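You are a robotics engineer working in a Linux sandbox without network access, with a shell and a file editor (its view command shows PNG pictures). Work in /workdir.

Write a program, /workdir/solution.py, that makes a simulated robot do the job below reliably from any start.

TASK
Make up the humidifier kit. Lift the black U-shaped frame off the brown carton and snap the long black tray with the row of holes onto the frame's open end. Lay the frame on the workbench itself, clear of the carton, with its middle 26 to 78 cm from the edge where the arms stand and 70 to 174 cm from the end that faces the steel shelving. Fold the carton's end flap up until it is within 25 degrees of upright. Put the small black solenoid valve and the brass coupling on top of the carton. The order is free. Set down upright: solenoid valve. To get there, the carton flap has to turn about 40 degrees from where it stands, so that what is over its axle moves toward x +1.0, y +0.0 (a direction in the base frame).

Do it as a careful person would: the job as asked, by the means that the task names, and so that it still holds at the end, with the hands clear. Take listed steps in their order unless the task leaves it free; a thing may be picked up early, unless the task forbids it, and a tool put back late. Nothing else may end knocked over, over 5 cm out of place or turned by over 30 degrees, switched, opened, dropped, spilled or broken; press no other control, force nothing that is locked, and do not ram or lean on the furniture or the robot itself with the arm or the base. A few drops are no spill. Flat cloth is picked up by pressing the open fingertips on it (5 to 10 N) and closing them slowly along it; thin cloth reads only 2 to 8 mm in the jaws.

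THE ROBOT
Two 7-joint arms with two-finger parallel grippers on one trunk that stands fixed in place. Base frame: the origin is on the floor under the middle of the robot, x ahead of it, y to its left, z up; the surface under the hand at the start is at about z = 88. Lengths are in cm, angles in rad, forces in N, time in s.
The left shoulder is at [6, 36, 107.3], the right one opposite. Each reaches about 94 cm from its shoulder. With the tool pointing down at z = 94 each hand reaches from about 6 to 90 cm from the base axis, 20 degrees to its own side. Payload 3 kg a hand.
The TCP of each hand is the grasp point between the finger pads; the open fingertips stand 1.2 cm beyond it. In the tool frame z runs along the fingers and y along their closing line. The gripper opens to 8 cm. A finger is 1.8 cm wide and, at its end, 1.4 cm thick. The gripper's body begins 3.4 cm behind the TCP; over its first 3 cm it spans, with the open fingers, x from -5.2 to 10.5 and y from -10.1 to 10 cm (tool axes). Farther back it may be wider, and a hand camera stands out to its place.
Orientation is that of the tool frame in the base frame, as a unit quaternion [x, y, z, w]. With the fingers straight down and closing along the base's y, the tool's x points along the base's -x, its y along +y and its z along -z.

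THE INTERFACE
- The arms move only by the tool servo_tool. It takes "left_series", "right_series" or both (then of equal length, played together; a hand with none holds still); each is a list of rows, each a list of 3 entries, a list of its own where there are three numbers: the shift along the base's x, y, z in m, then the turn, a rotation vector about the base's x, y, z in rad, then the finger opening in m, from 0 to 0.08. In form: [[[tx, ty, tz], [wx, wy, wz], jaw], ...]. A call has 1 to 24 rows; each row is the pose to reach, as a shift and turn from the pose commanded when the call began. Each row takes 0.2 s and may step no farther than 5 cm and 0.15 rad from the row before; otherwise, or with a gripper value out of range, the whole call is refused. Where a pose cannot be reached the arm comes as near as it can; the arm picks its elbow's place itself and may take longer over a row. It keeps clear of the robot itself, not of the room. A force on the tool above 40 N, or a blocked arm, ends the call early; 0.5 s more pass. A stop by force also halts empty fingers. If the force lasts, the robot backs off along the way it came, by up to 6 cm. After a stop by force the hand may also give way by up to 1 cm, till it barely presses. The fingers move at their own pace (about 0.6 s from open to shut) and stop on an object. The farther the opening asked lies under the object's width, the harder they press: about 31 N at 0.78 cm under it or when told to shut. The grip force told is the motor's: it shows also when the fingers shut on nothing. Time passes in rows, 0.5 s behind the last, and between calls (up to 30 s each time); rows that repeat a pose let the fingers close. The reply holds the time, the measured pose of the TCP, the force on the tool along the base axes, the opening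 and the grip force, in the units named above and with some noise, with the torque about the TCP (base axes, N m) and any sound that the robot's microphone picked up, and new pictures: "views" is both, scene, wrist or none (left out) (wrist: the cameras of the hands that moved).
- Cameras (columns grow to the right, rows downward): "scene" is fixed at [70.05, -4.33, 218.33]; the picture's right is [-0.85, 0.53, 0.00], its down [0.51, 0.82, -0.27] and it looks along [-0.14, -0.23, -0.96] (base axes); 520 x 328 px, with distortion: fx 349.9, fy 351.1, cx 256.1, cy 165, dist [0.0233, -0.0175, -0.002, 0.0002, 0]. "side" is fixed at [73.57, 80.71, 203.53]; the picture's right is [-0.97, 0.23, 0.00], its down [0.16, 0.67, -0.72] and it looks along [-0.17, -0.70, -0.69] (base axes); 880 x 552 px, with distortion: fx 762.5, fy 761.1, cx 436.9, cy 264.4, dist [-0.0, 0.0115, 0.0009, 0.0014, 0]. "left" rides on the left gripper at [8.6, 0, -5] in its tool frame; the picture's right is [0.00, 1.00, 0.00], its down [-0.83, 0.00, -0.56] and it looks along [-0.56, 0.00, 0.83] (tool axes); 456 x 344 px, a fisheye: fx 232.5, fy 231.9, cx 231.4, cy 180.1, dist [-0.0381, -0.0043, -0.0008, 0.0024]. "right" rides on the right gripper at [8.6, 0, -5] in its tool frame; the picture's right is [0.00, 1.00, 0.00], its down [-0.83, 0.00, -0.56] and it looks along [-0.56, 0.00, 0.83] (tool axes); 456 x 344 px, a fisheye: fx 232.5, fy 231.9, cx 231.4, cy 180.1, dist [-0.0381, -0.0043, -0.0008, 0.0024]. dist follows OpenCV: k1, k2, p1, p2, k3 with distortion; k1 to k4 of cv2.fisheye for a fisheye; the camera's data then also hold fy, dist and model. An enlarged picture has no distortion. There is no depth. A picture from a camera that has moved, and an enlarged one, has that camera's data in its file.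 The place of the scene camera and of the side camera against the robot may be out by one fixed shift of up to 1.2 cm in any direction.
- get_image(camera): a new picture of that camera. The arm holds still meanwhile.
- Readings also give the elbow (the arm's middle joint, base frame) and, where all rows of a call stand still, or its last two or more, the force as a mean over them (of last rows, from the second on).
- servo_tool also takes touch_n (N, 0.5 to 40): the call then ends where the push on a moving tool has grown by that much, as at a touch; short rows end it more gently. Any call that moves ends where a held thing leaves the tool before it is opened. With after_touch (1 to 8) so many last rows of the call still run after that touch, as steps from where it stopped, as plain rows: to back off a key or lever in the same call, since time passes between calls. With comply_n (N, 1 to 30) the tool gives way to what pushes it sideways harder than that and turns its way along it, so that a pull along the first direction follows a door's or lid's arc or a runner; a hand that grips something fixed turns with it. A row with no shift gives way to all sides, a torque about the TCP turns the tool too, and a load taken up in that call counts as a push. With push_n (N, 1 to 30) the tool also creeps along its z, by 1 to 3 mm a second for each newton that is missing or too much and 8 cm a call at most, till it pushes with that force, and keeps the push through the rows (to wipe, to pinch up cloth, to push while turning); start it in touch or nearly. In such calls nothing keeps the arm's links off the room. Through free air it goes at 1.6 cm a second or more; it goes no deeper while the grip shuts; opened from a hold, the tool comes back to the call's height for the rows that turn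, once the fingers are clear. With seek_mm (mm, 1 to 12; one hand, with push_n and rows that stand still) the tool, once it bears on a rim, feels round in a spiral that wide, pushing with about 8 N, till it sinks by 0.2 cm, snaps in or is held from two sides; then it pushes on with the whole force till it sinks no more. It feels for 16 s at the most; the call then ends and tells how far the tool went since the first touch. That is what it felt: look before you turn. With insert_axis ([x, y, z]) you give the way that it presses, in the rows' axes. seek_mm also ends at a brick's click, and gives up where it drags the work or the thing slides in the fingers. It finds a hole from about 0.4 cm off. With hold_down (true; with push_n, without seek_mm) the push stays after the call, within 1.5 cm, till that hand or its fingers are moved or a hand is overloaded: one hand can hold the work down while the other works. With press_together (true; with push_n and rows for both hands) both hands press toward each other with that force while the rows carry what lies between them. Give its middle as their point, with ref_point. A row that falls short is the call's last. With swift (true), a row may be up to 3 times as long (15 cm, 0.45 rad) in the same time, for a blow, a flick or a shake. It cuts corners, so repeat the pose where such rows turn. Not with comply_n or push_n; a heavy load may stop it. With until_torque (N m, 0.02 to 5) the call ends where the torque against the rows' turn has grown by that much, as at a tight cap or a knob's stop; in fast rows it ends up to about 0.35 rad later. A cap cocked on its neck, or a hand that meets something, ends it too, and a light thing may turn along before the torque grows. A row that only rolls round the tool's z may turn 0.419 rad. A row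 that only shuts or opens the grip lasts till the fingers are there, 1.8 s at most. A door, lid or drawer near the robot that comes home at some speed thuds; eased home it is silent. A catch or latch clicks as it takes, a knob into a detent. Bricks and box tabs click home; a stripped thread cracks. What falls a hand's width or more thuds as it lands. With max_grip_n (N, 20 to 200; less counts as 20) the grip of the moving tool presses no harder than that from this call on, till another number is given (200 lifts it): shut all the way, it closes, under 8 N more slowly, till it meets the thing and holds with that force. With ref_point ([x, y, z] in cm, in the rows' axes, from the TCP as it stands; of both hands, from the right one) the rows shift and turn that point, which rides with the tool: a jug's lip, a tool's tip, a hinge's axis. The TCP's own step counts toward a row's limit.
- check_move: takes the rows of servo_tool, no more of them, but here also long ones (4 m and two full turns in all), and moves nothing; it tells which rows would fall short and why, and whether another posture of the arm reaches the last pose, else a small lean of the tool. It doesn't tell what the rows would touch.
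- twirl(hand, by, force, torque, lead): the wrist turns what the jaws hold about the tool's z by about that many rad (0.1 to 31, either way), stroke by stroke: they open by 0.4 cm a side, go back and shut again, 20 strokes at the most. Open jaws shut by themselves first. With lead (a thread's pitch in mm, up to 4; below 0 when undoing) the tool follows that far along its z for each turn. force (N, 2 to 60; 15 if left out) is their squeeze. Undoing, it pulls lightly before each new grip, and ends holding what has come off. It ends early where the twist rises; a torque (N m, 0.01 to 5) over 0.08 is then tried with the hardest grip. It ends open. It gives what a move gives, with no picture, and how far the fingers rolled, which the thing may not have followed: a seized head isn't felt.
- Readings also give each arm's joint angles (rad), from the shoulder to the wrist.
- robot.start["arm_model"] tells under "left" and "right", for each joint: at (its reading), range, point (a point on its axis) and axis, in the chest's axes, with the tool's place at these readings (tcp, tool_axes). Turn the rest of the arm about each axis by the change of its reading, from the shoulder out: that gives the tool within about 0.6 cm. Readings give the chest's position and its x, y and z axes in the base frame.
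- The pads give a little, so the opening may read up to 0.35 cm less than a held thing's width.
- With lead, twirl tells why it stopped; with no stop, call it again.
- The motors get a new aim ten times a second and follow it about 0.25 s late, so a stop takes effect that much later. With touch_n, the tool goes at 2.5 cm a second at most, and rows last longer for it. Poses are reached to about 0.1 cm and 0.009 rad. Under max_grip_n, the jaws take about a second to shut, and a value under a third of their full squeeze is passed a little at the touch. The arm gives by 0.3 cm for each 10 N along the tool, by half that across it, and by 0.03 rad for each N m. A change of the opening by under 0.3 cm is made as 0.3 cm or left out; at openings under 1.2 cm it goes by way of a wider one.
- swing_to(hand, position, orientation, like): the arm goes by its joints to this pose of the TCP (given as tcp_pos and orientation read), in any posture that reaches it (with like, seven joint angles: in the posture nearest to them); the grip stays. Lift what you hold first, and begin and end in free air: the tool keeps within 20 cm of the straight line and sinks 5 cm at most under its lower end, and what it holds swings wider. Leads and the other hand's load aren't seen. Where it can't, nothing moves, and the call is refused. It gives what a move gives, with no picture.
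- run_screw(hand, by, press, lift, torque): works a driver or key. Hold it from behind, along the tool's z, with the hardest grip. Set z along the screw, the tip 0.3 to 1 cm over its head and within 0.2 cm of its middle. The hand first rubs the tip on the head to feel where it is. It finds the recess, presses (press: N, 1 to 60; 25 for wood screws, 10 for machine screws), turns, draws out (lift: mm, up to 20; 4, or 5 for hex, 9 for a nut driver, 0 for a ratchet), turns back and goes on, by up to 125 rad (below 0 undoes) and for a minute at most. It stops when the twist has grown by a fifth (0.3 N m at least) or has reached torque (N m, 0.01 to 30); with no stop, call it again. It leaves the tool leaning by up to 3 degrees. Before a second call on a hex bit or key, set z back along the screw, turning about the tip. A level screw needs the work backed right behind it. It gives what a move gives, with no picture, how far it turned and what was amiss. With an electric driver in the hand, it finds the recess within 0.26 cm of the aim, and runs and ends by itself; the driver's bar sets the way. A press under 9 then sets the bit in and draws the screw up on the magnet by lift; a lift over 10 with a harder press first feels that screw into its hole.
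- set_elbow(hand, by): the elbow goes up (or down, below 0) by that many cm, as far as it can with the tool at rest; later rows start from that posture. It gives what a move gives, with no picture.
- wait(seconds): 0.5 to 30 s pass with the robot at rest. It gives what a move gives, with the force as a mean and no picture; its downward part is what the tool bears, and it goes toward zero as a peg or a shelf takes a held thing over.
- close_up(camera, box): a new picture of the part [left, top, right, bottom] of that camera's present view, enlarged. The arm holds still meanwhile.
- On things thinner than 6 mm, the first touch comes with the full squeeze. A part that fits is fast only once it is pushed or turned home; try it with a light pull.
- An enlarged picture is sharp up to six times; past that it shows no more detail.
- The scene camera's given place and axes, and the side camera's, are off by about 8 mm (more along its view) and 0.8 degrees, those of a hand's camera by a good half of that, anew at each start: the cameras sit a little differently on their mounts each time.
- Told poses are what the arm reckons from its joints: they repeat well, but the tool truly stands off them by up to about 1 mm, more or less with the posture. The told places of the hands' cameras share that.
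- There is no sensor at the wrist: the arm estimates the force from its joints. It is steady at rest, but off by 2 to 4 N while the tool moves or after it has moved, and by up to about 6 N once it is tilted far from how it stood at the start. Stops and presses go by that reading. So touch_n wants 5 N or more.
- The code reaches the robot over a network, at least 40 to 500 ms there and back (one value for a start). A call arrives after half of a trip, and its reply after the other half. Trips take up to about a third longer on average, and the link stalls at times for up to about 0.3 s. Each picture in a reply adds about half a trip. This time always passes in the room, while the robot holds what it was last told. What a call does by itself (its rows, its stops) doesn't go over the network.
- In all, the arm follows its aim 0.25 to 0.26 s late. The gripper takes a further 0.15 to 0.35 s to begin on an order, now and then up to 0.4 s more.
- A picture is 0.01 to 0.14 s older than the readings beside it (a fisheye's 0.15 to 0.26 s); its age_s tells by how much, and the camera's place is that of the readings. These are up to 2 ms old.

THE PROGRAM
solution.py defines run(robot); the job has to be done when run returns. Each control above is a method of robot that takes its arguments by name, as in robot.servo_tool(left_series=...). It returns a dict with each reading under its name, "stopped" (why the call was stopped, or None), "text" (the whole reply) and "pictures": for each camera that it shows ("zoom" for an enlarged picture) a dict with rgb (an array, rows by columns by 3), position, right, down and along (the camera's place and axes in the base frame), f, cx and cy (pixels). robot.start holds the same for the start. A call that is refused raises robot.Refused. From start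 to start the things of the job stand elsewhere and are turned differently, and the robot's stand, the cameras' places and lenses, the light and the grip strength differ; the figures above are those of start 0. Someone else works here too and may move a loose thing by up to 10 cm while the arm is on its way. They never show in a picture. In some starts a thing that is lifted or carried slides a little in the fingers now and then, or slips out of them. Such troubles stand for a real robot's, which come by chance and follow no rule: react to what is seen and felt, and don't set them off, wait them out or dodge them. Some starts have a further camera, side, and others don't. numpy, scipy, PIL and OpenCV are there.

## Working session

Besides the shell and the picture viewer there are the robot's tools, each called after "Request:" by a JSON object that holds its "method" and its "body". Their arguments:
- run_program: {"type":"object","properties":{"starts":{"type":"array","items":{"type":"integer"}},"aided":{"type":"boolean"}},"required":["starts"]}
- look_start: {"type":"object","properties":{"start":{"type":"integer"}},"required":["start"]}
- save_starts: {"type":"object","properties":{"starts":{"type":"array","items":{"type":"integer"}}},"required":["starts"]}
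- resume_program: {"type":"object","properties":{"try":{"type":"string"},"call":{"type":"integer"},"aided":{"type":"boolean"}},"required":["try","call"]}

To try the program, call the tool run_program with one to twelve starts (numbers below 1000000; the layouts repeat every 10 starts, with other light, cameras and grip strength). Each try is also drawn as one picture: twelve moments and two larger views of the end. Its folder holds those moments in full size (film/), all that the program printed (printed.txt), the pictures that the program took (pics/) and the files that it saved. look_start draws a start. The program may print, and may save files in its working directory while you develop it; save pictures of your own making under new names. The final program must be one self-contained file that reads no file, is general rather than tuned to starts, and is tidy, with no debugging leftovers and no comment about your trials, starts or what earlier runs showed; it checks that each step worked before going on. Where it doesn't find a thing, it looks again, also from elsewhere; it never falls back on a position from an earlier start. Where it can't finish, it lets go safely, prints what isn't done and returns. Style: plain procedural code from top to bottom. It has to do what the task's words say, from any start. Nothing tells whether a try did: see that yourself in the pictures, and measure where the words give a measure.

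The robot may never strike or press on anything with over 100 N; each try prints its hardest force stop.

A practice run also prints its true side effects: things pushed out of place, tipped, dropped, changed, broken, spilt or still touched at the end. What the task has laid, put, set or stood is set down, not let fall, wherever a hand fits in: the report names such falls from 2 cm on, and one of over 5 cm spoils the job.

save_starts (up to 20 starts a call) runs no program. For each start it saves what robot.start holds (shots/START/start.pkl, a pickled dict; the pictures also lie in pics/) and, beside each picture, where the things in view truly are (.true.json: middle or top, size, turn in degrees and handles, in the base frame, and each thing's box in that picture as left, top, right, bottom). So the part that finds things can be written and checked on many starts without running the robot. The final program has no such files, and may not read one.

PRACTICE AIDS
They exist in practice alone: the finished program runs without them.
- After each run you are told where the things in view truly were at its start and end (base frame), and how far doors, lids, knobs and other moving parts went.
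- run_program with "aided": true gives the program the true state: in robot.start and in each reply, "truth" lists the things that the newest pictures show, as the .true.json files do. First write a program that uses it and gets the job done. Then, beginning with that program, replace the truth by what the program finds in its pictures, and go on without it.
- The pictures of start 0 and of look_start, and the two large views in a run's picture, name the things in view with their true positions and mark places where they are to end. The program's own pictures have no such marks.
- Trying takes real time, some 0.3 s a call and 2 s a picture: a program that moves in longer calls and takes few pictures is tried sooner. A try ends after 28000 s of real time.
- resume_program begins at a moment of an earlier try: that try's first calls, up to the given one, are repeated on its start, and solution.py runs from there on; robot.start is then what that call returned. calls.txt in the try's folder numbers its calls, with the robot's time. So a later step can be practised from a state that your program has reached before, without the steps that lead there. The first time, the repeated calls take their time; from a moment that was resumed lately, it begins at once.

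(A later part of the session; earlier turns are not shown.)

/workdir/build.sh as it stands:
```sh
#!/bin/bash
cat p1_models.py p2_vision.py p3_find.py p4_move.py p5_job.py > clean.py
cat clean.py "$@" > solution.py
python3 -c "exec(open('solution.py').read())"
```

```bash
cd /workdir && cat p5_job.py
```

```text
# ---------------------------------------------------------------- taking and setting down

# Per thing: the TCP's place in it, the usual opening, the widths to expect by closing direction, the turns that leave it
# looking the same, and the share of its outline that has to show from close above.
GRIPS = {
    "frame": dict(point=(0, 17.2, 2.25), opening=6, widths={0: (2.7, 3.3)}, flips=(0,), share=0.25),
    "tray": dict(point=(0, 0, 0.4), opening=8, widths={0: (4.3, 4.65)}, flips=(0, 180), share=0.38),
    "valve": dict(point=(0, 0, 4.3), opening=7, widths={90: (2.8, 3.6), 0: (2.7, 4.2)}, flips=(0,), share=0.4),
    "coupling": dict(point=(0, 0, 0.25), opening=8, widths={90: (4.8, 5.5), 0: (2.0, 3.3)}, flips=(0,), share=0.45),
}
GRIPS["kit"] = GRIPS["frame"]
# How to vary the tray's aim between the frame's arms, across and up, in the order to try.
SEAT_OFFSETS = np.array([(0, 0), (0.26, 0), (-0.26, 0), (0, -0.3), (0, 0.3), (0, -0.6)])
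ROOM, MISSED, AIM = {}, {}, {}


def slant(pose):
    """How far the tool leans from pointing straight down."""
    return 180 - tilt(pose)


def off_bearing(hand, pose):
    return abs((heading((pose[0], pose[1] * DOWN.inv())) - bearing(hand, pose[0]) + 180) % 360 - 180)


def stands(name, grip):
    """Whether the hand stays off the surface when it sets the thing down upright in this grip."""
    return at(chain(upright(name, (0, 0, 0), 0), grip), np.vstack(hand_solids(GRIPS[name]["opening"])))[:, 2].min() > 0.2


def grips(hand, name, place, things):
    """Grips that keep clear of these things, the handiest first; small things have more of them, for tight places.

    Each is (the thing's pose, the tool's pose in the thing's frame, the opening, the range of widths to expect).
    """
    spec, ranked = GRIPS[name], []
    sides, leans, cramped = (0,), (0,), [(False, 0, 0)]
    if name in SMALL:
        sides, leans = (0, 180), range(-100, 101, 10)
        cramped += itertools.product([True], (0, -20, 20), (0, 0.4))
    for (rank, (way, widths)), flip, side, lean, (tight, skew, higher) in itertools.product(
            enumerate(spec["widths"].items()), spec["flips"], sides, leans, cramped):
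        pose = chain(place, (np.zeros(3), turn("z", flip)))
        grip = withdrawn((np.array(spec["point"], float), turn("yz", lean, way + side + skew) * DOWN), higher)
        grasp = chain(pose, grip)
        if slant(grasp) < 60:
            cost = (slant(grasp) / 30) ** 2 + (lean / 30) ** 2 + (off_bearing(hand, grasp) / 90) ** 2
            cost += rank + 3 * tight + abs(skew) / 5 + higher + 30 * (not stands(name, grip))
            ranked.append((cost, (pose, grip, widths[1] + 1.1 if tight else spec["opening"], widths), 0.25 if tight else 0.8))
    for _, option, gap in sorted(ranked, key=itemgetter(0)):
        grasp, solids = chain(*option[:2]), hand_solids(option[2])
        on_the_way = grasp, raised(grasp, 2), withdrawn(grasp, 2), withdrawn(grasp, 4)
        if headroom(solids, grasp) > 0.2 and all(elbowroom(solids, pose, things) > gap for pose in on_the_way):
            yield option


def hover(name, pose, grip):
    """The tool's pose just short of the grip, with the fingertips a little above the thing."""
    grasp = chain(pose, grip)
    return withdrawn(grasp, (body(name, pose)[:, 2].max() + 2.7 - grasp[0][2]) / max(np.cos(np.radians(slant(grasp))), 0.6))


def still_there(picture, name, pose):
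    """The thing's pose as seen just before the grip. A row of holes looks alike when shifted, so that is tried too.

    A thing that was missed here before, and has since been found here again, is taken to be there.
    """
    share, seen = judged([picture], name, pose, FLAT / 2)
    shifts = HOLE_PITCH * np.array([-2, -1, 1, 2]) if name == "tray" else []
    rivals = [judged([picture], name, (at(pose, (shift, 0, 0)), pose[1]), FLAT)[0] - 0.04 for shift in shifts]
    if share > max([GRIPS[name]["share"]] + rivals) and np.linalg.norm(seen[0] - pose[0]) < 1.2:
        return seen
    if np.linalg.norm(MISSED.pop(name, np.inf) - pose[0]) < 1:
        return pose
    MISSED[name] = pose[0]
    raise Setback(f"the {name} is no longer where it was")


def take(robot, hand, name):
    options = list(itertools.islice(grips(hand, name, PLACES[name], besides(name)), 60))
    set_jaw(robot, hand, min([option[2] for option in options], default=8))
    pose, grip, opening, widths = options[go(robot, hand, [[hover(name, *o[:2]), chain(*o[:2])] for o in options])]
    set_jaw(robot, hand, opening)
    seen = still_there(photo(robot, hand), name, pose)
    move(robot, hand, hover(name, seen, grip), 1)
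    if not move(robot, hand, chain(seen, grip), 0.4, touch_n=8):
        raise Setback(f"the fingers did not get around the {name}")
    set_jaw(robot, hand, 0)
    if not widths[0] < NOW[hand + "_width"] < widths[1]:
        let_go(robot, hand, opening)
        raise Setback(f"the fingers did not close on the {name} as they should")
    HELD[hand] = name, inverse(grip)
    move(robot, hand, raised(tool(hand), 3.2), 0.7)


def let_go(robot, hand, opening):
    HELD.pop(hand, None)
    set_jaw(robot, hand, opening)
    move(robot, hand, withdrawn(tool(hand), 5), 1.5)


def set_down(robot, hand, spots):
    """Sets the held thing down in the first of these poses that the hand can get it to."""
    name, seat = HELD[hand]
    solids = hand_solids(GRIPS[name]["opening"])
    spots = [spot for spot in spots if elbowroom(solids, chain(spot, inverse(seat)), besides(name, "carton")) > 1.5][:60]
    goals = [chain(spot, inverse(seat)) for spot in spots]
    chosen = go(robot, hand, [[raised(goal, 3.2), goal] for goal in goals])
    if not move(robot, hand, raised(goals[chosen], -0.3), 0.15, touch_n=6) and not NOW["stopped"]:
        raise Setback(f"the {name} could not be lowered all the way")
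    PLACES[name] = spots[chosen]
    DROPPED.discard(name)
    let_go(robot, hand, GRIPS[name]["opening"])


def free_spots(hand, name, places, yaws, gap, cost):
    """Poses of the held thing at these places that leave a gap to the other things, the cheapest first.

    They are upright if the grip allows it, and else turned so that a better grip comes in handy.
    """
    model, ranked = SHAPES[name], []
    grip = better = inverse(HELD[hand][1])
    stance = resting(model, model["rests"][0] if stands(name, grip) else PLACES[name][1])
    if not stands(name, grip):
        better = next(grips(hand, name, (places[0] + stance[0], stance[1]), {}), (None, grip))[1]
    for place, yaw in itertools.product(places, yaws):
        spot = chain((place, turn("z", yaw)), stance)
        grasp = chain(spot, grip)
        if np.linalg.norm(grasp[0][:2] - SHOULDERS[hand]) < 80 and off_bearing(hand, grasp) < 110:
            ranked.append((cost(spot) + off_bearing(hand, chain(spot, better)) / 15, spot))
    things = besides(name) if places[0][2] == BENCH else besides(name, "carton")
    return [spot for _, spot in sorted(ranked, key=itemgetter(0))[:1500] if elbowroom([model["corners"]], spot, things) > gap]


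def clutter(name, pose):
    """The share of the ground under a pose that did not look like bare bench in the survey."""
    low, high = SHAPES[name]["corners"].min(0) - 2, SHAPES[name]["corners"].max(0) + 2
    ground = at(pose, box(np.linspace(low[0], high[0], 12), np.linspace(low[1], high[1], 12), (0,)))
    return 1 - np.nan_to_num(sample(ROOM["bare"], np.float32(ground[None, :, 1::-1] + (100, 0)))).mean()


def zone(margin):
    """Where the frame's middle has to lie, as ranges of x and y."""
    edge, end = ROOM["edge"], ROOM["end"]
    return (edge + 26 + margin, edge + 78 - margin), (end - 174 + margin, end - 70 - margin)


def put_on_bench(robot, hand):
    """Sets the held thing down on free bench nearby; the frame goes where it has to end."""
    name = HELD[hand][0]
    here = PLACES[name][0]
    if name in ("frame", "kit"):
        (xs, ys), yaws, gap = zone(6), range(-30, 61, 15), 3
    else:
        (xs, ys), yaws, gap = ((ROOM["edge"] + 18, 75), (-70, 35)), range(0, 360, 30), 4 if name == "tray" else 9
    places = box(np.arange(*xs, 1.5), np.arange(*ys, 4), (BENCH,))
    set_down(robot, hand, free_spots(hand, name, places, yaws, gap,
                                     lambda spot: np.linalg.norm(spot[0] - here) + 40 * clutter(name, spot)))


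def drag_clear(robot, hand, name):
    """Drags a thing that lies too near others for any grip, with the shut fingertips pressed on its top."""
    place, rotation = PLACES[name]
    shift = max(turn("z", np.arange(0, 360, 30)).apply([5, 0, 0]),
                key=lambda way: elbowroom([SHAPES[name]["corners"]], (place + way, rotation), besides(name)))
    above = np.r_[at(PLACES[name], GRIPS[name]["point"])[:2], body(name, PLACES[name])[:, 2].max() + 2.7]
    over = [(above, turn("z", yaw) * DOWN) for yaw in (0, 45, -45, 90, -90)]
    set_jaw(robot, hand, 0)
    go(robot, hand, [[pose] for pose in over if elbowroom(hand_solids(0), raised(pose, -1.5), besides(name)) > 0.2])
    if not move(robot, hand, raised(tool(hand), -2.7), 0.2, touch_n=6):
        move(robot, hand, (tool(hand)[0] + shift, tool(hand)[1]), 0.4, push_n=6)
    move(robot, hand, raised(tool(hand), 6), 2)


def topple(robot, hand, name):
    """Tips a thing that no grip can right, by pushing its top with the side of the shut fingers, if there is room."""
    place, rotation = PLACES[name]
    corners, across = body(name, PLACES[name]), unit(rotation.apply([0, 1, 0]) * (1, 1, 0))
    top = corners[corners[:, 2] > corners[:, 2].max() - 0.5].mean(0)
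    toward_feet, away = sorted((across, -across), key=lambda push: push @ rotation.apply(UP))
    strokes = []
    for push, side in itertools.product([toward_feet, away] if name in SMALL else [toward_feet], (0, 180)):
        wrist = turn("z", np.degrees(np.arctan2(push[1], push[0])) + side) * DOWN
        room = elbowroom([SHAPES[name]["corners"]], (place + 4 * push, rotation), besides(name))
        if room > 0 and off_bearing(hand, (top, wrist)) <= 90:
            strokes.append([(top + ahead * push + rise * UP, wrist)
                            for ahead, rise in ((-4.5, -0.6), (-0.9, -0.6), (4.6, 0.2))])
    set_jaw(robot, hand, 0)
    chosen = travel(robot, hand, strokes)
    if chosen is not None:
        for pose in strokes[chosen][1:]:
            move(robot, hand, pose, 0.4, touch_n=10)
        move(robot, hand, raised(tool(hand), 8), 2)
    return chosen is not None


# ---------------------------------------------------------------- the steps of the job

def get_bearings(robot):
    """Learns how the cameras sit, and where the things and the bench's edges are."""
    for hand in OTHER:
        set_jaw(robot, hand, 8)
        park(robot, hand)
    for hand in OTHER:
        learn_mount(photo(robot, hand))
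    left = survey(robot, "left")
    for name in ("frame", "carton"):
        recognise(left, name, 34)
    right = survey(robot, "right")
    for name in ("coupling", "tray", "valve"):
        recognise(right, name, 34)
    ROOM["edge"] = edge = straight_edge(right, np.arange(12, 45, 0.4), np.arange(-70.0, -20), 0)
    ROOM["end"] = straight_edge(left, edge + np.arange(3.0, 48), np.arange(50, 125, 0.4), 1)
    ground = plane_grid(np.arange(0.0, 125), np.arange(-100.0, 100), BENCH)
    ROOM["bare"] = np.max([np.nan_to_num(sample(picture["maps"], pixels(picture, lens(picture), ground))[..., 3])
                           for picture in left + right], axis=0)
    for name, pose in PLACES.items():
        ROOM["bare"][np.all(np.abs(at(inverse(pose), ground.reshape(-1, 3)))[:, :2]
                            < SHAPES[name]["corners"].max(0)[:2] + 3, axis=1).reshape(ground.shape[:2])] = 1
    return True


def fold_flap(robot):
    """Pushes the flap up with the side of the shut fingers."""
    locate(robot, "carton")
    carton = PLACES["carton"]
    pictures = look(robot, "right", at(carton, (-14.8, 0, 0)), 30, aims(10, heading(carton)))
    if pictures:
        PLACES["carton"] = carton = judged(pictures, "carton", carton, FLAT / 3)[1]
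        if flap_angle(pictures[0]) < 23:
            return True
    start, end = ((at(carton, FLAP_AXLE + (x, 0, 3.4)), turn("z", heading(carton)) * DOWN) for x in (-6.5, -2.0))
    if elbowroom(hand_solids(0), end, besides("carton")) < 0.5:
        raise Setback("something is in the way at the flap")
    set_jaw(robot, "right", 0)
    go(robot, "right", [[start, end]])
    move(robot, "right", end, 0.35)
    move(robot, "right", start, 1)
    move(robot, "right", raised(start, 12), 3)
    return False


def hold_frame(robot):
    """Holds the frame level over the carton, with room for the other hand at its open end and over the tray."""
    carton = PLACES["carton"][0]
    y = max(carton[1] + 1, body("tray", PLACES["tray"])[:, 1].max() + 30.5)
    place = np.array([np.clip(carton[0] + 3, 48, 58), y, BENCH + 17.5])
    if np.linalg.norm(PLACES["frame"][0] - place) > 2:
        go(robot, "left", [[chain((place, turn("z", 0)), inverse(HELD["left"][1]))]])


def measure_frame(robot):
    """Finds the held frame with the other hand's camera."""
    target = at(PLACES["frame"], (-5, -17.5, 0))
    pictures = [picture for roll in (0, 35)
                for picture in look(robot, "right", target, 26, [turn("yx", lean, roll) * DOWN for lean in (25, 13)])]
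    if len(pictures) < 2:
        raise Setback("there is no room to look at the frame")
    share, pose = polished(pictures, "frame", PLACES["frame"], np.array([0.5, 0.3, 0.8, 3, 3, 1.5]), tool("left")[0])
    if share < SURE:
        raise Setback("the frame is not to be seen in the hand")
    PLACES["frame"] = fit(pictures, SHAPES["frame"], pose, besides("frame"), LOOSE, spans=(3, 2.5, 2, 2))
    HELD["left"] = "frame", chain(inverse(tool("left")), PLACES["frame"])


def creep(robot, poses):
    """Leads the right hand through close poses, and tells whether it got through; where the frame shifts, it goes back."""
    move(robot, "right", poses[0], 0.5)
    rest = tool("left")[0]
    for pose in poses[1:]:
        move(robot, "right", pose, 1)
        if abs(tool("left")[0] - rest)[1] > 0.05:
            move(robot, "right", poses[0], 0.5)
            return False
    return True


def slide_in(robot, frame, offset):
    """Leads the tray between the frame's arms, and tells whether it got in."""
    seats = [(TRAY_SEAT[0] + (offset[0], -short, offset[1]), TRAY_SEAT[1]) for short in (5.5, *np.arange(4.9, 1.6, -0.35))]
    return creep(robot, [chain(chain(frame, seat), inverse(HELD["right"][1])) for seat in seats])


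def press_home(robot, inward):
    """Pushes until the snap is heard, then eases off; the other arm's give tells how hard the push is.

    A tray that gets past its seat without a snap has missed a catch, and is not pushed any further.
    """
    rest, snapped = tool("left")[0], False
    for _ in range(30):
        nudge(robot, "right", 0.25 * inward)
        snapped = "snap" in NOW["text"]
        past = (PLACES["tray"][0] - at(PLACES["frame"], TRAY_SEAT[0])) @ inward > 0.45
        if snapped or past or -np.dot(NOW["right_wrist_force"], inward) > 35 or (tool("left")[0] - rest) @ inward > 1.5:
            break
    for _ in range(3):
        nudge(robot, "right", -1.7 * max((tool("left")[0] - rest) @ inward - 0.03, 0) * inward)
        snapped = snapped or "snap" in NOW["text"]
    return snapped


def snap_tray(robot):
    """Snaps the tray into the frame that the other hand holds.

    A tray that is off to one side turns in the fingers instead; the way it has turned corrects the next attempt's aim.
    """
    frame = PLACES["frame"]
    seated = chain(chain(frame, TRAY_SEAT), inverse(HELD["right"][1]))
    go(robot, "right", [[withdrawn(seated, 8), seated]])
    aim = next((aim for aim in SEAT_OFFSETS + (AIM["across"], 0) if slide_in(robot, frame, aim)), None)
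    if aim is None:
        raise Setback("the tray does not go in between the frame's arms")
    if not press_home(robot, frame[1].apply([0, 1, 0])):
        seen = fit([photo(robot, "right")], SHAPES["tray"], PLACES["tray"], {}, LOOSE / 2)
        AIM["across"] = aim[0] + np.clip((heading(seen) - heading(PLACES["tray"])) / 6, -0.25, 0.25)
        raise Setback("the tray did not snap on")


def release_tray(robot):
    """Draws the open fingers out past the tray's flanges, lower or higher if they catch, and makes sure they are empty."""
    as_frame, as_tray = HELD["left"], HELD.pop("right")
    HELD["left"], PLACES["kit"] = ("kit", as_frame[1]), PLACES.pop("frame")
    del PLACES["tray"]
    around_tray = chain(inverse(tool("left")), tool("right"))
    set_jaw(robot, "right", 8)
    for rise in (0, -0.5, 0.5, -1, -1.5):
        start = raised(chain(tool("left"), around_tray), rise)
        if creep(robot, [withdrawn(start, way) for way in (0, *np.arange(0.75, 3.4, 0.15))]):
            break
    move(robot, "right", withdrawn(start, 10), 0.7)
    set_jaw(robot, "right", 0)
    if NOW["right_width"] > 1.5:
        HELD.update(left=as_frame, right=as_tray)
        PLACES.update(frame=PLACES.pop("kit"), tray=chain(tool("right"), as_tray[1]))
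        raise Setback("the tray has come away with the hand")


def join(robot):
    if "left" in HELD:
        hold_frame(robot)
    locate(robot, "tray")
    if tilt(PLACES["tray"]) > 30:
        if tilt(PLACES["tray"]) > 120 or not topple(robot, "right", "tray"):
            raise Setback("the tray cannot be put back on its feet")
        return
    for name in SMALL:
        if name in PLACES and not any(grips("right", "tray", PLACES["tray"], {name: PLACES[name]})):
            locate(robot, name)
            take(robot, "right", name)
            put_on_bench(robot, "right")
            return
    if "left" not in HELD:
        locate(robot, "frame")
        take(robot, "left", "frame")
    hold_frame(robot)
    measure_frame(robot)
    take(robot, "right", "tray")
    snap_tray(robot)
    release_tray(robot)


def make_kit(robot):
    """Snaps the tray on the frame and lays them on the bench."""
    if "kit" not in PLACES:
        join(robot)
        return False
    if "left" not in HELD:
        locate(robot, "kit")
        pose = PLACES["kit"]
        in_zone = all(low < value < high for value, (low, high) in zip(pose[0], zone(3)))
        clear = elbowroom([SHAPES["kit"]["corners"]], pose, besides("kit", *SMALL)) > 1
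        if in_zone and clear and tilt(pose) < 4 and "kit" not in DROPPED:
            return True
        take(robot, "left", "kit")
    park(robot, "right")
    put_on_bench(robot, "left")
    return False


def put_on_carton(robot, name, place, most_tilt):
    locate(robot, name)
    if on_carton(PLACES[name][0], 3.5) and tilt(PLACES[name]) < most_tilt and name not in DROPPED:
        return True
    hand, wanted = hand_for(name), at(PLACES["carton"], place)
    if tilt(PLACES[name]) > max(most_tilt, 97) and topple(robot, hand, name):
        return False
    if not any(grips(hand, name, PLACES[name], besides(name))):
        drag_clear(robot, hand, name)
        return False
    take(robot, hand, name)
    if tilt(PLACES[name]) > most_tilt and not stands(name, inverse(HELD[hand][1])):
        put_on_bench(robot, hand)
        return False
    # Drawn in first, the load doesn't pass over the frame that lies beyond the carton.
    travel(robot, hand, [[(np.minimum(tool(hand)[0], (wanted[0], np.inf, np.inf)), tool(hand)[1])]])
    places = at(PLACES["carton"], box(np.arange(-10, 11, 2.5), (-5, 0, 5), (0,)))
    set_down(robot, hand, free_spots(hand, name, places, range(0, 360, 30), 3, lambda spot: np.linalg.norm(spot[0] - wanted)))
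    return False


def put_coupling(robot):
    return put_on_carton(robot, "coupling", (-5, -5, 0), 180)


def put_valve(robot):
    return put_on_carton(robot, "valve", (7.5, 5, 0), 15)


def free_hands(robot, keep=()):
    """Sets down what the hands hold, but for the things to keep, and opens the empty ones clear of everything."""
    for hand in ("right", "left"):
        if hand not in HELD:
            if elbowroom(hand_solids(NOW[hand + "_width"]) + hand_solids(8), tool(hand), PLACES) < 1:
                let_go(robot, hand, JAWS[hand] or min(8, NOW[hand + "_width"] + 2))
            if JAWS[hand] < 8:
                set_jaw(robot, hand, 8)
        elif HELD[hand][0] not in keep:
            if HELD[hand][0] == "tray" and elbowroom([SHAPES["tray"]["corners"]], PLACES["tray"], besides("tray")) < 1:
                move(robot, hand, withdrawn(tool(hand), 7), 0.5)
            put_on_bench(robot, hand)


def finish(robot):
    free_hands(robot)
    for hand in OTHER:
        park(robot, hand)
    return True


def achieve(robot, step, tries):
    """Repeats a step until it finds its part of the job done, and tells whether it has."""
    for _ in range(tries):
        try:
            free_hands(robot, ("frame", "kit") if step is make_kit else ())
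            if step(robot):
                return True
        except (Setback, robot.Refused) as setback:
            print(f"Setback: {setback}.")
    return False


def run(robot):
    for memory in (MOUNTS, BENCH_COLOUR, PLACES, ROOM, MISSED, NOW, HELD, DROPPED):
        memory.clear()
    NOW.update(robot.start)
    JAWS.update(left=8, right=8)
    AIM.update(across=0.1)
    steps = {"the flap is not up": (fold_flap, 4), "the frame is not laid with the tray on it": (make_kit, 12),
             "the valve is not on the carton": (put_valve, 8), "the coupling is not on the carton": (put_coupling, 8)}
    undone = list(steps)
    if achieve(robot, get_bearings, 3):
        for _ in range(2):
            undone = [words for words, (step, tries) in steps.items() if not achieve(robot, step, tries)]
    achieve(robot, finish, 3)
    print("Not done: " + "; ".join(undone) + "." if undone else "The kit is made up.")
```

```bash
cd /workdir && cat dbg.py && ./build.sh dbg.py && md5sum solution.py
```

```text
# ======== DEBUG
import pickle, time
NAMES={'frame':'new pad frame','kit':'new pad frame','tray':'clean distribution tray','valve':'solenoid valve','coupling':'brass coupling','carton':'water panel carton'}
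LOG=[];TRUTH={};EV=[]
def show(ps): return f"{np.round(ps[0],2).tolist()} {np.round(ps[1].as_euler('xyz',degrees=True),1).tolist()}"
def terr(n,ps):
    t=TRUTH.get(NAMES[n])
    if not t: return ''
    c={'carton':(0,0,-2.5),'valve':(0,0,2.95)}.get(n,(0,0,0))
    return f" err{np.round(at(ps,c)-t['centre'],2).tolist()} y{t['yaw']} t{t['tilt']}"
OUT=[]
def print(*a,end='\n'): OUT.append(' '.join(map(str,a))+end)
def say(*a): print(f"[{NOW.get('time',0):.0f}|{len(LOG)}|c{CALLS[0]}]",*a)
CALLS=[0]
class Counted:
    def __init__(s,r): s.r=r;s.start=r.start;s.Refused=r.Refused
    def __getattr__(s,k):
        CALLS[0]+=1;return getattr(s.r,k)
_photo=photo
def photo(robot,hand):
    p=_photo(robot,hand)
    t=NOW.get('truth')
    if t is not None:
        TRUTH.clear();TRUTH.update({o['name']:o for o in (t['things'] if isinstance(t,dict) else t)})
    p['n']=len(LOG)
    LOG.append(dict(raw=NOW['pictures'][hand],hand=hand,tool=tool(hand),jaw=NOW[hand+'_width'],truth=dict(TRUTH),places=dict(PLACES),held=dict(HELD),
        mounts={h:dict(m) for h,m in MOUNTS.items()},colour=dict(BENCH_COLOUR),time=NOW['time']))
    return p
_polished=polished;LAST=[]
def polished(pictures,name,guess,slack,pivot=None):
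    r=_polished(pictures,name,guess,slack,pivot);LAST.append(r);return r
_recognise=recognise
def recognise(pictures,name,radius):
    LAST.clear();t=time.time();EV.append(('recognise',name,radius,[p['n'] for p in pictures],[p['aim'] for p in pictures],dict(PLACES)))
    r=_recognise(pictures,name,radius)
    say('rec',name,radius,r,[round(float(x[0]),2) for x in LAST] or round(float(LJ[0]),2),(show(PLACES[name])+terr(name,PLACES[name])) if r else '',f'{time.time()-t:.0f}s')
    return r
_judged=judged;LJ=[0]
def judged(pictures,name,guess,slack):
    r=_judged(pictures,name,guess,slack);LJ[0]=r[0]
    if np.array_equal(slack,FLAT/2):
        EV.append(('hover',name,pictures[0]['n'],guess));say('hover',name,round(r[0],2),np.round(r[1][0]-guess[0],2).tolist(),terr(name,r[1]))
    return r
_measure_frame=measure_frame
def measure_frame(robot):
    LAST.clear();b=PLACES['frame']
    try:_measure_frame(robot)
    finally: EV.append(('air',len(LOG)-1,b));say('air',[round(float(x[0]),2) for x in LAST],'delta',show(chain(inverse(b),PLACES['frame'])),terr('frame',PLACES['frame']))
_slide_in=slide_in
def slide_in(robot,frame,offset):
    r=_slide_in(robot,frame,offset);say('slide',np.round(offset,2).tolist(),r);return r
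_nudge=nudge
def nudge(robot,hand,shift):
    _nudge(robot,hand,shift)
    TRACE.append(f"{-NOW['right_wrist_force'][1]:.0f}/{NOW['left_tcp_pos'][1]-NOW['right_tcp_pos'][1]:.2f}"+('S' if 'snap' in NOW['text'] else ''))
TRACE=[]
_press_home=press_home
def press_home(robot,inward):
    TRACE.clear()
    try: return _press_home(robot,inward)
    finally: say('press',' '.join(TRACE[5:]))
_snap_tray=snap_tray
def snap_tray(robot):
    try: _snap_tray(robot);say('snapped')
    finally: say('aim',round(AIM['across'],2))
_move=move
def move(robot,hand,goal,pace,**o):
    a=tool('left')[0];r=_move(robot,hand,goal,pace,**o)
    if pace==0.15: say('down',r,round(tool(hand)[0][2]-goal[0][2]-0.3,2),'w',NOW[hand+'_width'])
    return r
_flap_angle=flap_angle
def flap_angle(p):
    r=_flap_angle(p);say('flap',r,TRUTH.get('carton flap',{}).get('now'));return r
_send=send
def send(robot,hand,poses,**o):
    try: return _send(robot,hand,poses,**o)
    finally:
        if NOW['stopped'] and not (o.get('touch_n')==6): say('STOP',hand,NOW['stopped'][:75],NOW[hand+'_tcp_pos'])
        if 'out of reach' in NOW['text']: say('SHORT',hand,NOW['text'][NOW['text'].find('out of reach'):][:170].split('\n')[0])
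        if 'thud' in NOW['text']: say('thud')
_take=take
def take(robot,hand,name):
    _take(robot,hand,name);say('took',name,'w',NOW[hand+'_width'],'g',NOW[hand+'_grasp_force'],'slant',round(slant(tool(hand))),'lean',round(slant(HELD[hand][1])))
_set_down=set_down
def set_down(robot,hand,spots):
    n=HELD[hand][0];_set_down(robot,hand,spots);say('set',n,show(PLACES[n]))
_get_bearings=get_bearings
def get_bearings(robot):
    r=_get_bearings(robot);say('edges',round(ROOM['edge'],1),round(ROOM['end'],1));return r
_run=run
def run(robot):
    t=time.time()
    try: _run(Counted(robot))
    finally:
        say('real',round(time.time()-t));pickle.dump(dict(log=LOG,ev=EV,room=ROOM),open('data.pkl','wb'))
        open('log.txt','w').write(''.join(OUT))
        import sys;sys.stdout.write(''.join(l for l in OUT if l.startswith(('Setback','Not done','The kit')))[-400:])
_topple=topple
def topple(robot,hand,name):
    r=_topple(robot,hand,name);say('topple',name,r);return r
_drag_clear=drag_clear
def drag_clear(robot,hand,name):
    _drag_clear(robot,hand,name);say('dragged',name)
_creep=creep
def creep(robot,poses):
    a=tool('left')[0];r=_creep(robot,poses)
    if 'kit' in PLACES: say('creep out',r,np.round(tool('left')[0]-a,2).tolist(),'z',round(poses[0][0][2],2))
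    return r
a14caf71ee9e449240d3b9d11ce97a81  solution.py
```

Request:
{"method": "run_program", "body": {"starts": [93]}}

```text
start 93: the program ran to its end; ended at 783 s after 457 calls; force stops 0; side effects: none; picture: runs/076_start93/film.png
truly, at the start (base frame, cm): new pad frame middle [48.0, -4.8, 95.8], turned 180.0 degrees; grey workbench top [77.0, -35.0, 88.0], turned -90.0 degrees; carton flap middle [26.1, -2.0, 89.7], turned to 45.0 degrees (shut 0.0, open 170.0); brass coupling middle [67.1, -66.9, 89.4], turned -112.0 degrees; water panel carton middle [45.1, -2.0, 90.5], turned 0.0 degrees; solenoid valve middle [73.9, -29.3, 90.9], turned 8.0 degrees; clean distribution tray middle [50.0, -35.0, 90.5], turned 0.0 degrees
truly, at the end (base frame, cm): new pad frame middle [80.2, 3.9, 91.2], turned 180.0 degrees; grey workbench top [77.0, -35.0, 88.0], turned -90.0 degrees; carton flap middle [27.6, -2.0, 90.3], turned to 18.5 degrees (shut 0.0, open 170.0); brass coupling middle [41.0, -6.8, 94.4], turned -60.0 degrees; water panel carton middle [45.8, -2.0, 90.5], turned 0.0 degrees; solenoid valve middle [53.0, 2.9, 95.9], turned 120.0 degrees; ink pad middle [60.4, 48.5, 88.6], turned -90.0 degrees; rubber stamp middle [64.0, 60.0, 91.9], turned -86.0 degrees; cleaning cloth middle [40.5, 70.4, 88.3], its own corners [[26.1, 83.5, 88.3], [27.5, 56.7, 88.6], [54.7, 57.8, 88.1], [54.0, 84.4, 88.3]], 96% lying open; ink pad lid middle [67.8, 48.5, 88.2], turned to 180.0 degrees (shut 0.0, open 180.0)
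truly, parts that move: carton flap turns from 0 (shut) to 170 (open) degrees: 45 at the start, 18.4 to 45 on the way, 18.5 at the end; ink pad lid turns from 0 (shut) to 180 (open) degrees: 180 at the start, 180 to 180 on the way, 180 at the end; tuck tongue turns from 0 (shut) to 95 (open) degrees: -0 at the start, -0 to 0.4 on the way, 0.3 at the end; parcel scale tare button slides from 0 (shut) to 2 (open) mm: -0 at the start, -0 to -0 on the way, -0 at the end; spray bottle trigger turns from 0 (shut) to 20 (open) degrees: -0 at the start, -0 to -0 on the way, -0 at the end; power switch turns from 0 (shut) to 70 (open) degrees: 0 at the start, 0 to 0 on the way, 0 at the end; water valve lever turns from 0 (shut) to 90 (open) degrees: 0 at the start, 0 to 0 on the way, 0 at the end
Setback: the tray did not snap on.
The kit is made up.
```

```bash
cd /workdir && cat runs/076_start93/log.txt | cut -c1-260
```

```text
[42|6|c27] rec frame 34 True [0.69, 0.58, 0.69, 0.58, 0.44, 0.4, 0.69] [48.17, -4.88, 95.81] [0.0, -0.0, -0.1] 9s
[42|6|c27] rec carton 34 True [0.93, 0.63, 0.36] [45.19, -2.07, 93.0] [-0.0, 0.0, -0.3] 2s
[79|10|c49] rec coupling 34 True [0.93, 0.48, 0.49, 0.95] [67.44, -66.91, 89.3] [-0.0, -0.0, 69.4] 2s
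[79|10|c49] rec tray 34 True [0.85, 0.61, 0.59, 0.86] [50.19, -35.09, 90.49] [-0.0, -0.0, -179.7] 18s
[79|10|c49] rec valve 34 True [0.86, 0.86, 0.41, 0.86] [74.16, -29.68, 88.0] [-0.0, -0.0, 7.8] 10s
[79|10|c49] edges 25.6 84.0
[130|13|c61] rec carton 13 True 0.94 [45.35, -1.79, 93.0] [0.0, 0.0, 0.3] 0s
[135|14|c65] flap 46.0 None
[171|17|c85] rec carton 13 True 0.94 [46.03, -1.74, 93.0] [0.0, 0.0, 0.3] 0s
[176|18|c89] flap 19.0 None
[196|21|c101] rec tray 13 True 0.74 [50.09, -35.05, 90.5] [-0.0, -0.0, -179.7] 0s
[221|24|c116] rec frame 13 True 0.8 [48.71, -4.86, 95.8] [-0.0, -0.0, -0.1] 0s
[231|25|c122] hover frame 0.29 [-0.07, -0.07, 0.0] 
[239|25|c126] took frame w 3.04 g 30.8 slant 0 lean 0
[253|27|c136] air [0.82] delta [-0.02, 0.03, 0.09] [-0.1, 0.0, -0.0] 
[263|28|c142] hover tray 0.64 [-0.04, 0.03, 0.0] 
[272|28|c146] took tray w 4.49 g 30.7 slant 0 lean 0
[291|28|c160] slide [0.1, 0.0] True
[316|28|c179] press -4/35.29 -1/35.25 -0/34.93 1/34.76 2/34.61 5/34.62 8/34.63 11/34.63 14/34.63 16/34.60 19/34.59 4/34.61 0/34.58 -2/34.60
[318|29|c180] aim -0.08
Setback: the tray did not snap on.
[337|29|c186] down False 0.05 w 4.49
[341|29|c188] set tray [48.1, -30.0, 90.5] [0.0, 0.0, 30.0]
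[363|32|c202] rec tray 13 True 0.8 [48.12, -30.05, 90.49] [-0.0, 0.0, 29.9] 0s
[375|34|c210] air [0.82] delta [0.04, 0.06, -0.15] [0.6, -0.3, 0.2] 
[385|35|c216] hover tray 0.61 [-0.05, 0.01, 0.0] 
[394|35|c220] took tray w 4.49 g 30.7 slant 0 lean 0
[413|35|c234] slide [-0.08, 0.0] True
[433|35|c249] press 1/35.35 2/35.28 5/35.29 7/35.31 14/35.25 13/35.28 16/35.18S 2/35.21 -1/35.19 -1/35.17
[433|35|c249] snapped
[433|35|c249] aim -0.08
[457|35|c269] creep out True [0.0, 0.0, 0.0] z 104.74
[482|35|c278] down False 0.08 w 3.04
[486|35|c280] set kit [80.1, 4.0, 91.15] [-1.1, 0.0, 0.0]
[508|38|c300] rec kit 13 True 0.76 [80.36, 3.78, 91.17] [-1.1, -0.0, -0.4] 0s
[534|41|c315] rec valve 13 True 0.75 [74.04, -29.63, 88.0] [-0.0, 0.0, 7.5] 0s
[545|42|c321] hover valve 0.62 [-0.06, -0.09, -0.0] 
[554|42|c325] took valve w 3.2 g 30.7 slant 0 lean 0
[572|42|c332] down False 0.02 w 3.2
[576|42|c334] set valve [53.44, 3.17, 93.0] [0.0, 0.0, 120.0]
[597|45|c347] rec valve 13 True 0.9 [53.38, 3.16, 93.0] [0.0, 0.0, 120.5] 0s
[620|48|c361] rec coupling 13 True 0.91 [67.24, -66.95, 89.3] [0.0, 0.0, 68.0] 0s
[629|49|c367] hover coupling 0.82 [-0.21, 0.13, 0.0] 
[637|49|c371] took coupling w 5.21 g 30.9 slant 0 lean 0
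[658|49|c378] down False -0.07 w 5.21
[662|49|c380] set coupling [40.96, -6.86, 94.3] [0.0, 0.0, 120.0]
[680|52|c392] rec coupling 13 True 0.9 [41.07, -6.78, 94.3] [0.0, -0.0, 120.2] 0s
[699|55|c404] rec carton 13 True 0.97 [45.86, -1.87, 93.0] [0.0, 0.0, 0.1] 0s
[705|56|c408] flap 19.0 None
[732|59|c429] rec kit 13 True 0.74 [80.34, 3.75, 91.17] [-1.1, -0.0, -0.4] 0s
[758|62|c443] rec valve 13 True 0.85 [53.39, 3.13, 93.0] [0.0, 0.0, 120.6] 0s
[777|65|c455] rec coupling 13 True 0.9 [41.07, -6.79, 94.3] [0.0, -0.0, 120.0] 0s
The kit is made up.
[783|65|c457] real 1092
```

```bash
cd /workdir && diff p5_v70.py p5_job.py; grep -H "slide\|snapped\|did not snap" runs/0[5-7]*/log.txt 2>/dev/null | cut -c1-110 | awk -F: '{split($1,a,"/"); if(a[2]!=p){printf "\n%s:",a[2]; p=a[2]} $1=""; sub(/\[[0-9]+\|[0-9]+\|c[0-9]+\]/,""); printf "%s;", $0}' | cut -c1-250
```

```text
14,16c14,16
< # Where to aim the tray between the frame's arms, across and up, in the order to try.
< SEAT_AIMS = (0.14, 0), (0.4, 0), (0.14, -0.3), (-0.12, 0), (0.14, 0.3), (0.14, -0.6)
< ROOM, MISSED = {}, {}
---
> # How to vary the tray's aim between the frame's arms, across and up, in the order to try.
> SEAT_OFFSETS = np.array([(0, 0), (0.26, 0), (-0.26, 0), (0, -0.3), (0, 0.3), (0, -0.6)])
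> ROOM, MISSED, AIM = {}, {}, {}
289c289
<     A tray that jumps ahead without a snap has gone in crooked, and is not pushed any further.
---
>     A tray that gets past its seat without a snap has missed a catch, and is not pushed any further.
293d292
<         before = tool("right")[0] - tool("left")[0]
295,296c294,296
<         snapped, jumped = "snap" in NOW["text"], (tool("right")[0] - tool("left")[0] - before) @ inward > 0.55
<         if snapped or jumped or -np.dot(NOW["right_wrist_force"], inward) > 35 or (tool("left")[0] - rest) @ inward > 1.5:
---
>         snapped = "snap" in NOW["text"]
>         past = (PLACES["tray"][0] - at(PLACES["frame"], TRAY_SEAT[0])) @ inward > 0.45
>         if snapped or past or -np.dot(NOW["right_wrist_force"], inward) > 35 or (tool("left")[0] - rest) @ inward > 1.5:
305c305,308
<     """Snaps the tray into the frame that the other hand holds."""
---
>     """Snaps the tray into the frame that the other hand holds.
> 
>     A tray that is off to one side turns in the fingers instead; the way it has turned corrects the next attempt's aim.
>     """
309c312,313
<     if not any(slide_in(robot, frame, offset) for offset in SEAT_AIMS):
---
>     aim = next((aim for aim in SEAT_OFFSETS + (AIM["across"], 0) if slide_in(robot, frame, aim)), None)
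>     if aim is None:
311a316,317
>         seen = fit([photo(robot, "right")], SHAPES["tray"], PLACES["tray"], {}, LOOSE / 2)
>         AIM["across"] = aim[0] + np.clip((heading(seen) - heading(PLACES["tray"])) / 6, -0.25, 0.25)
442a449
>     AIM.update(across=0.1)

053_start51:  slide (0, 0) True;
053_start60:  slide (0, 0) True;
053_start61:  slide (0, 0) True;
053_start62:  slide (0, 0) True;
053_start63:  slide (0, 0) True;
053_start64:  slide (0, 0) True;
053_start66:  slide (0, 0) True;
053_start67:  slide (0, 0) True;
053_start68:  slide (0, 0) True;
053_start69:  slide (0, 0) True;
054_start64:  slide (0.14, 0) True;  snapped;
067_start81:  slide (0.14, 0) True;  snapped;
068_start81:  slide (0.14, 0) True;  snapped;
076_start93:  slide [0.1, 0.0] True; Setback  the tray did not snap on.;  slide [-0.08, 0.0] True;  snapped;
```

```bash
cd /workdir && ls -la --time-style=full-iso e3[0-9].py e40.py | cut -c30- && for f in e37 e38 e39 e40; do echo "== $f"; cat $f.py | cut -c1-220; done; ls runs | tail -60 | tr '\n' ' '
```

```text
 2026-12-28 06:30:10.379878542 +0000 e30.py
 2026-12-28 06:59:00.249861375 +0000 e31.py
 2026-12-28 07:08:31.419036426 +0000 e32.py
 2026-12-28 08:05:24.447199590 +0000 e33.py
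 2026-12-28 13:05:45.100953890 +0000 e34.py
 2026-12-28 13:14:12.493072262 +0000 e35.py
 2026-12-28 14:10:32.696246942 +0000 e36.py
 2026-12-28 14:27:52.376692962 +0000 e37.py
 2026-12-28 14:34:38.580316064 +0000 e38.py
 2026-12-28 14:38:43.153531853 +0000 e39.py
 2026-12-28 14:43:04.932340271 +0000 e40.py
== e37
def probe(robot):
    start=tool('right');SL=np.array([0.5,0.5,0.1,0.5,0.5,3])
    def seen(tag):
        p,t=truth(robot);g=chain(tool('right'),HELD['right'][1])
        ps=fit([p],SHAPES['tray'],g,{},SL)
        tell(tag,t,'fit',np.round(ps[0],2),round(heading(ps),1),'hand',round(heading(g),1),'L',np.round(tool('left')[0],2),round(heading((0,tool('left')[1]*DOWN)),2),NOW['left_torque'][2])
        return ps
    seen('start')
    for d in np.arange(0.6,3.9,0.35)[:10]:
        move(robot,'right',withdrawn(start,-d),1);ps=seen(round(5.5-d,2))
    HELD['right']='tray',chain(inverse(tool('right')),ps)
    straight=(ps[0],turn('z',-heading(ps))*ps[1])
    move(robot,'right',chain(straight,inverse(HELD['right'][1])),0.3);seen('straight')
    TRACE.clear();tell(press_home(robot,np.array([0,1.,0])),' '.join(TRACE));seen('after')
== e38
def probe(robot):
    start=tool('right');tell('free',NOW['left_torque'])
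    for d in np.arange(0.6,3.9,0.35)[:10]: move(robot,'right',withdrawn(start,-d),1)
    inside=withdrawn(start,-3.75);o=[]
    tell(truth(robot)[1],np.round(inside[0],2),NOW['left_torque'])
    for x in np.r_[0:0.31:0.1,0.2:-1.05:-0.1,-0.9:0.01:0.1]:
        send(robot,'right',[(inside[0]+(x,0,0),inside[1])]*2)
        o.append(f"{tool('right')[0][0]-inside[0][0]:.2f}:{NOW['left_torque'][2]:.2f}/{heading((0,tool('left')[1]*DOWN)):.1f}")
        if abs(x+1)<0.01 or abs(x-0.3)<0.01: o.append('\n'+truth(robot)[1]+'\n')
    tell(' '.join(o))
    send(robot,'right',[(inside[0]+(-0.35,0,0),inside[1])]*2);tell(truth(robot)[1])
    TRACE.clear();tell(press_home(robot,np.array([0,1.,0])),' '.join(TRACE));tell(truth(robot)[1])
== e39
def probe(robot):
    start=tool('right');start=(start[0]+(-0.72,0,0),start[1])
    tell(creep(robot,[start]+[withdrawn(start,-d) for d in np.arange(0.6,3.9,0.35)[:10]]),truth(robot)[1])
    TRACE.clear();tell(press_home(robot,np.array([0,1.,0])),' '.join(TRACE))
    p,t=truth(robot);g=chain(tool('right'),HELD['right'][1])
    tell(t,heading(fit([p],SHAPES['tray'],g,{},np.array([0.3,0.5,0.1,0.5,0.5,3])))-heading(g))
== e40

def tell(*a): __import__('sys').stdout.write(' '.join(map(str,a))+'\n')
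def _run(robot):
    NOW.update(robot.start);JAWS.update(left=8,right=8)
    achieve(robot,get_bearings,3)
    def away(robot):
        locate(robot,'frame');take(robot,'left','frame');park(robot,'right');put_on_bench(robot,'left');return True
    achieve(robot,away,3)
    achieve(robot,put_coupling,8)
    lines=''.join(OUT).split('\n')
    tell(' '.join(('slip'+l[l.rfind('['):] if 'left the tool' in l else 't'+l.split(' t')[-1].split()[0] if 'rec coupling 13 True' in l else '') for l in lines).split())
    OUT[:]=[l.replace('Setback','setback') for l in OUT]
057_start53 057_start60 058_start35 058_start40 058_start44 058_start55 058_start57 059_start70 059_start71 059_start72 059_start73 059_start74 059_start75 059_start76 059_start77 059_start78 059_start79 060_start80 060_start81 060_start82 060_start83 060_start84 060_start85 060_start86 060_start87 060_start88 060_start89 061_start81 062_start81 063_start81 064_start81 065_start81 066_start81 067_start81 068_start81 069_start81 070_start90 070_start91 070_start92 070_start93 070_start94 070_start95 070_start96 070_start97 070_start98 070_start99 071_start93 072_start93 073_start93 074_start93 075_start35 075_start44 075_start55 075_start57 075_start79 075_start81 075_start89 075_start92 075_start95 076_start93 
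```

```bash
cd /workdir && cat p1_models.py
```

```text
"""Make up the humidifier kit with two arms and their hand cameras.

Lengths are in cm, angles in degrees, forces in N. A pose is (position, rotation) in the base frame.
"""
import itertools
from operator import itemgetter

import cv2
import numpy as np
from scipy.spatial import ConvexHull
from scipy.spatial.transform import Rotation

BENCH = 88.0
UP = np.array([0.0, 0.0, 1.0])
LENS_PLACE = np.array([8.6, 0.0, -5.0])
NOTHING, PLAIN, BROWN, GREY, BLACK, HOLE, BRASS = range(7)
MAP_OF_TONE = np.array([0, 0, 2, 0, 0, 0, 1])
CARTON_SIZE = np.array([34.6, 26.4, 5.0])
FLAP_AXLE, FLAP_HEIGHT = np.array([-17.4, 0.0, -4.9]), 4.55
SMALL = "valve", "coupling"
HOLE_PITCH = 3.775
TRAY_SEAT = np.array([0.0, -17.5, 0.0]), Rotation.from_euler("x", 90, degrees=True)


# ---------------------------------------------------------------- geometry

def unit(v):
    return v / (np.linalg.norm(v, axis=-1, keepdims=True) + 1e-12)


def turn(axes, *angles):
    """Turns about the named fixed axes, one after the other."""
    return Rotation.from_euler(axes, angles if len(angles) > 1 else angles[0], degrees=True)


def at(pose, points):
    return pose[0] + pose[1].apply(points)


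def chain(a, b):
    return at(a, b[0]), a[1] * b[1]


def inverse(pose):
    return -pose[1].inv().apply(pose[0]), pose[1].inv()


def heading(pose):
    x = pose[1].apply([1, 0, 0])
    return np.degrees(np.arctan2(x[1], x[0]))


def tilt(pose):
    return np.degrees(np.arccos(np.clip(pose[1].apply(UP)[2], -1, 1)))


# ---------------------------------------------------------------- shapes of the things

def box(xs, ys, zs):
    return np.array(list(itertools.product(xs, ys, zs)), float)


def rod(axis, ends, radius, sides, middle=(0, 0, 0)):
    """Corners of a regular prism along the x or z axis."""
    a = np.arange(sides) * 2 * np.pi / sides
    rings = [np.c_[np.full(sides, end), radius * np.cos(a), radius * np.sin(a)] for end in ends]
    return np.roll(np.vstack(rings), axis, axis=1) + middle


def mirrored(corners, axis):
    return [corners, corners * np.where(np.arange(3) == axis, -1, 1)]


def shape(parts, gap=0.5, rests=((0, 0),), yaws=range(0, 180, 5)):
    """A thing made of convex parts, each given as (corners, tone).

    gap spaces the marks on its edges, rests are its stable turns about z and x, yaws the headings that a search tries.
    """
    planes, marks = [], []
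    for corners, _ in parts:
        hull = ConvexHull(corners)
        faces = hull.equations
        planes.append(np.resize(np.unique(faces.round(5) + 0.0, axis=0), (10, 4)))
        for i, k in itertools.product(range(len(faces)), range(3)):
            j = hull.neighbors[i, k]
            a, b = corners[np.delete(hull.simplices[i], k)]
            length = np.linalg.norm(b - a)
            if j > i and faces[i, :3] @ faces[j, :3] < 0.9999 and length > 0.7 * gap:
                count = int(min(round(length / gap), 24))
                marks += [[a + s * (b - a), (b - a) / length, faces[i, :3], faces[j, :3]]
                          for s in (np.arange(count) + 0.5) / count]
    return dict(corners=np.vstack([corners for corners, _ in parts]), tones=np.array([tone for _, tone in parts]),
                planes=np.array(planes), marks=np.array(marks), rests=[turn("zx", *rest) for rest in rests], yaws=yaws)


def toned(tone, *parts):
    return [(corners, tone) for corners in parts]


def frame_parts():
    """Origin in the middle, the open end toward -y."""
    web = np.vstack([box((13.12, 13.22), (-19.8, 17.9), (-2.72, 2.72)), box((13.56,), (-19.8, 17.9), (0,))])
    rail = np.vstack([box((12.22,), (-19.4, 17.9), (2.52, 2.66)), box((13.43,), (-19.4, 17.9), (2.6, 2.8))])
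    rails = [r for half in mirrored(rail, 2) for r in mirrored(half, 0)]
    end = np.vstack([box((-13.2, 13.2), (15.63, 17.9), (-2.38, 2.38)), box((0,), (18.76,), (-2.38, 2.38))])
    return toned(BLACK, *mirrored(web, 0), *rails, end, box((-0.9, 0.9), (18, 19.8), (-0.8, 0.8)))


def tray_parts():
    """Origin in the middle, long along x, the flanged open side up."""
    sides = mirrored(box((-12.75, 12.75), (2.05, 2.25), (0.1, 2.4)), 1)
    ends = mirrored(box((12.61, 12.75), (-2.05, 2.05), (0.1, 2.4)), 0)
    flanges = mirrored(box((-11.38, 11.38), (2.25, 3.53), (2.2, 2.4)), 1)
    tabs = mirrored(box((12.75, 13.22), (-1.65, 1.65), (2.2, 2.4)), 0)
    skirts = mirrored(box((-12.05, 12.05), (2.2, 2.39), (-2.5, -0.7)), 1)
    floor = box((-12.75, 12.75), (-2.25, 2.25), (-0.7, 0.1))
    holes = [rod(2, (0.1, 0.55), 0.87, 8, (HOLE_PITCH * (i - 2.5), 0, 0)) for i in range(6)]
    return toned(BLACK, *sides, *ends, *flanges, *tabs, *skirts, floor) + toned(HOLE, *holes)


def kit_parts():
    return frame_parts() + [(at(TRAY_SEAT, corners), min(tone, BLACK)) for corners, tone in tray_parts()]


def valve_parts():
    """Origin under the middle of the foot, the ports along x."""
    nuts = mirrored(rod(0, (2.27, 3.35), 0.72, 6, (0, 0, 1.2)), 0)
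    pipe, cap = rod(0, (-2.27, 2.27), 0.45, 6, (0, 0, 1.2)), rod(2, (5.3, 5.9), 0.62, 6)
    body, coil = box((-1.5, 1.5), (-0.95, 0.95), (0, 2.2)), box((-1.53, 1.53), (-1.5, 1.5), (2.3, 5.3))
    return toned(BRASS, *nuts, pipe, cap, body) + toned(BLACK, coil)


def coupling_parts():
    """Origin in the middle, long along x."""
    return toned(BRASS, *mirrored(rod(0, (1.0, 2.55), 1.5, 6), 0), rod(0, (-1, 1), 1.05, 8))


def carton_parts():
    """Origin in the middle of the top, the flap toward -x."""
    printed, body = box((-16.7, 16.7), (-12.53, 12.18), (0, 0.02)), box((-17.3, 17.3), (-13.2, 13.2), (-5, 0))
    return [(printed, BROWN), (body, PLAIN)]


def finger_parts(jaw=8.0):
    """In the tool frame: the pale backs and links of the fingers, and their dark pads."""
    back = box((-0.9, 0.9), (0.93, 1.43), (-0.6, 0.95))
    link = np.vstack([box((-0.9, 0.9), (0.8, 1.57), (-0.6,)), box((-0.9, 0.9), (1.51, 2.53), (-2,))])
    pad = box((-0.9, 0.9), (0.05, 0.93), (-0.6, 0.95))
    return [(corners, tone) for part, tone in ((back, BROWN), (link, BROWN), (pad, PLAIN))
            for corners in mirrored(part + (0, jaw / 2, 0), 1)]


def knuckles(jaw):
    return mirrored(box((-1.0, 1.0), (jaw / 2 + 0.7, jaw / 2 + 2.6), (-3.4, -2)), 1)


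SHAPES = {
    "fingers": shape(finger_parts(), gap=0.2),
    "frame": shape(frame_parts(), yaws=range(0, 360, 4)),
    "tray": shape(tray_parts(), rests=((0, 0), (0, 76), (0, -76), (0, 180))),
    "kit": shape(kit_parts(), rests=((0, -1.1),), yaws=range(0, 360, 4)),
    "valve": shape(valve_parts(), gap=0.3, yaws=range(0, 360, 15),
                   rests=((0, 0), (0, 70), (0, 90), (50, 102), (-50, 102), (90, 117), (0, 138), (0, 180))),
    "coupling": shape(coupling_parts(), gap=0.3, rests=((0, 0), (90, 90)), yaws=range(0, 180, 15)),
    "carton": shape(carton_parts(), yaws=range(-88, 90, 4)),
}
```

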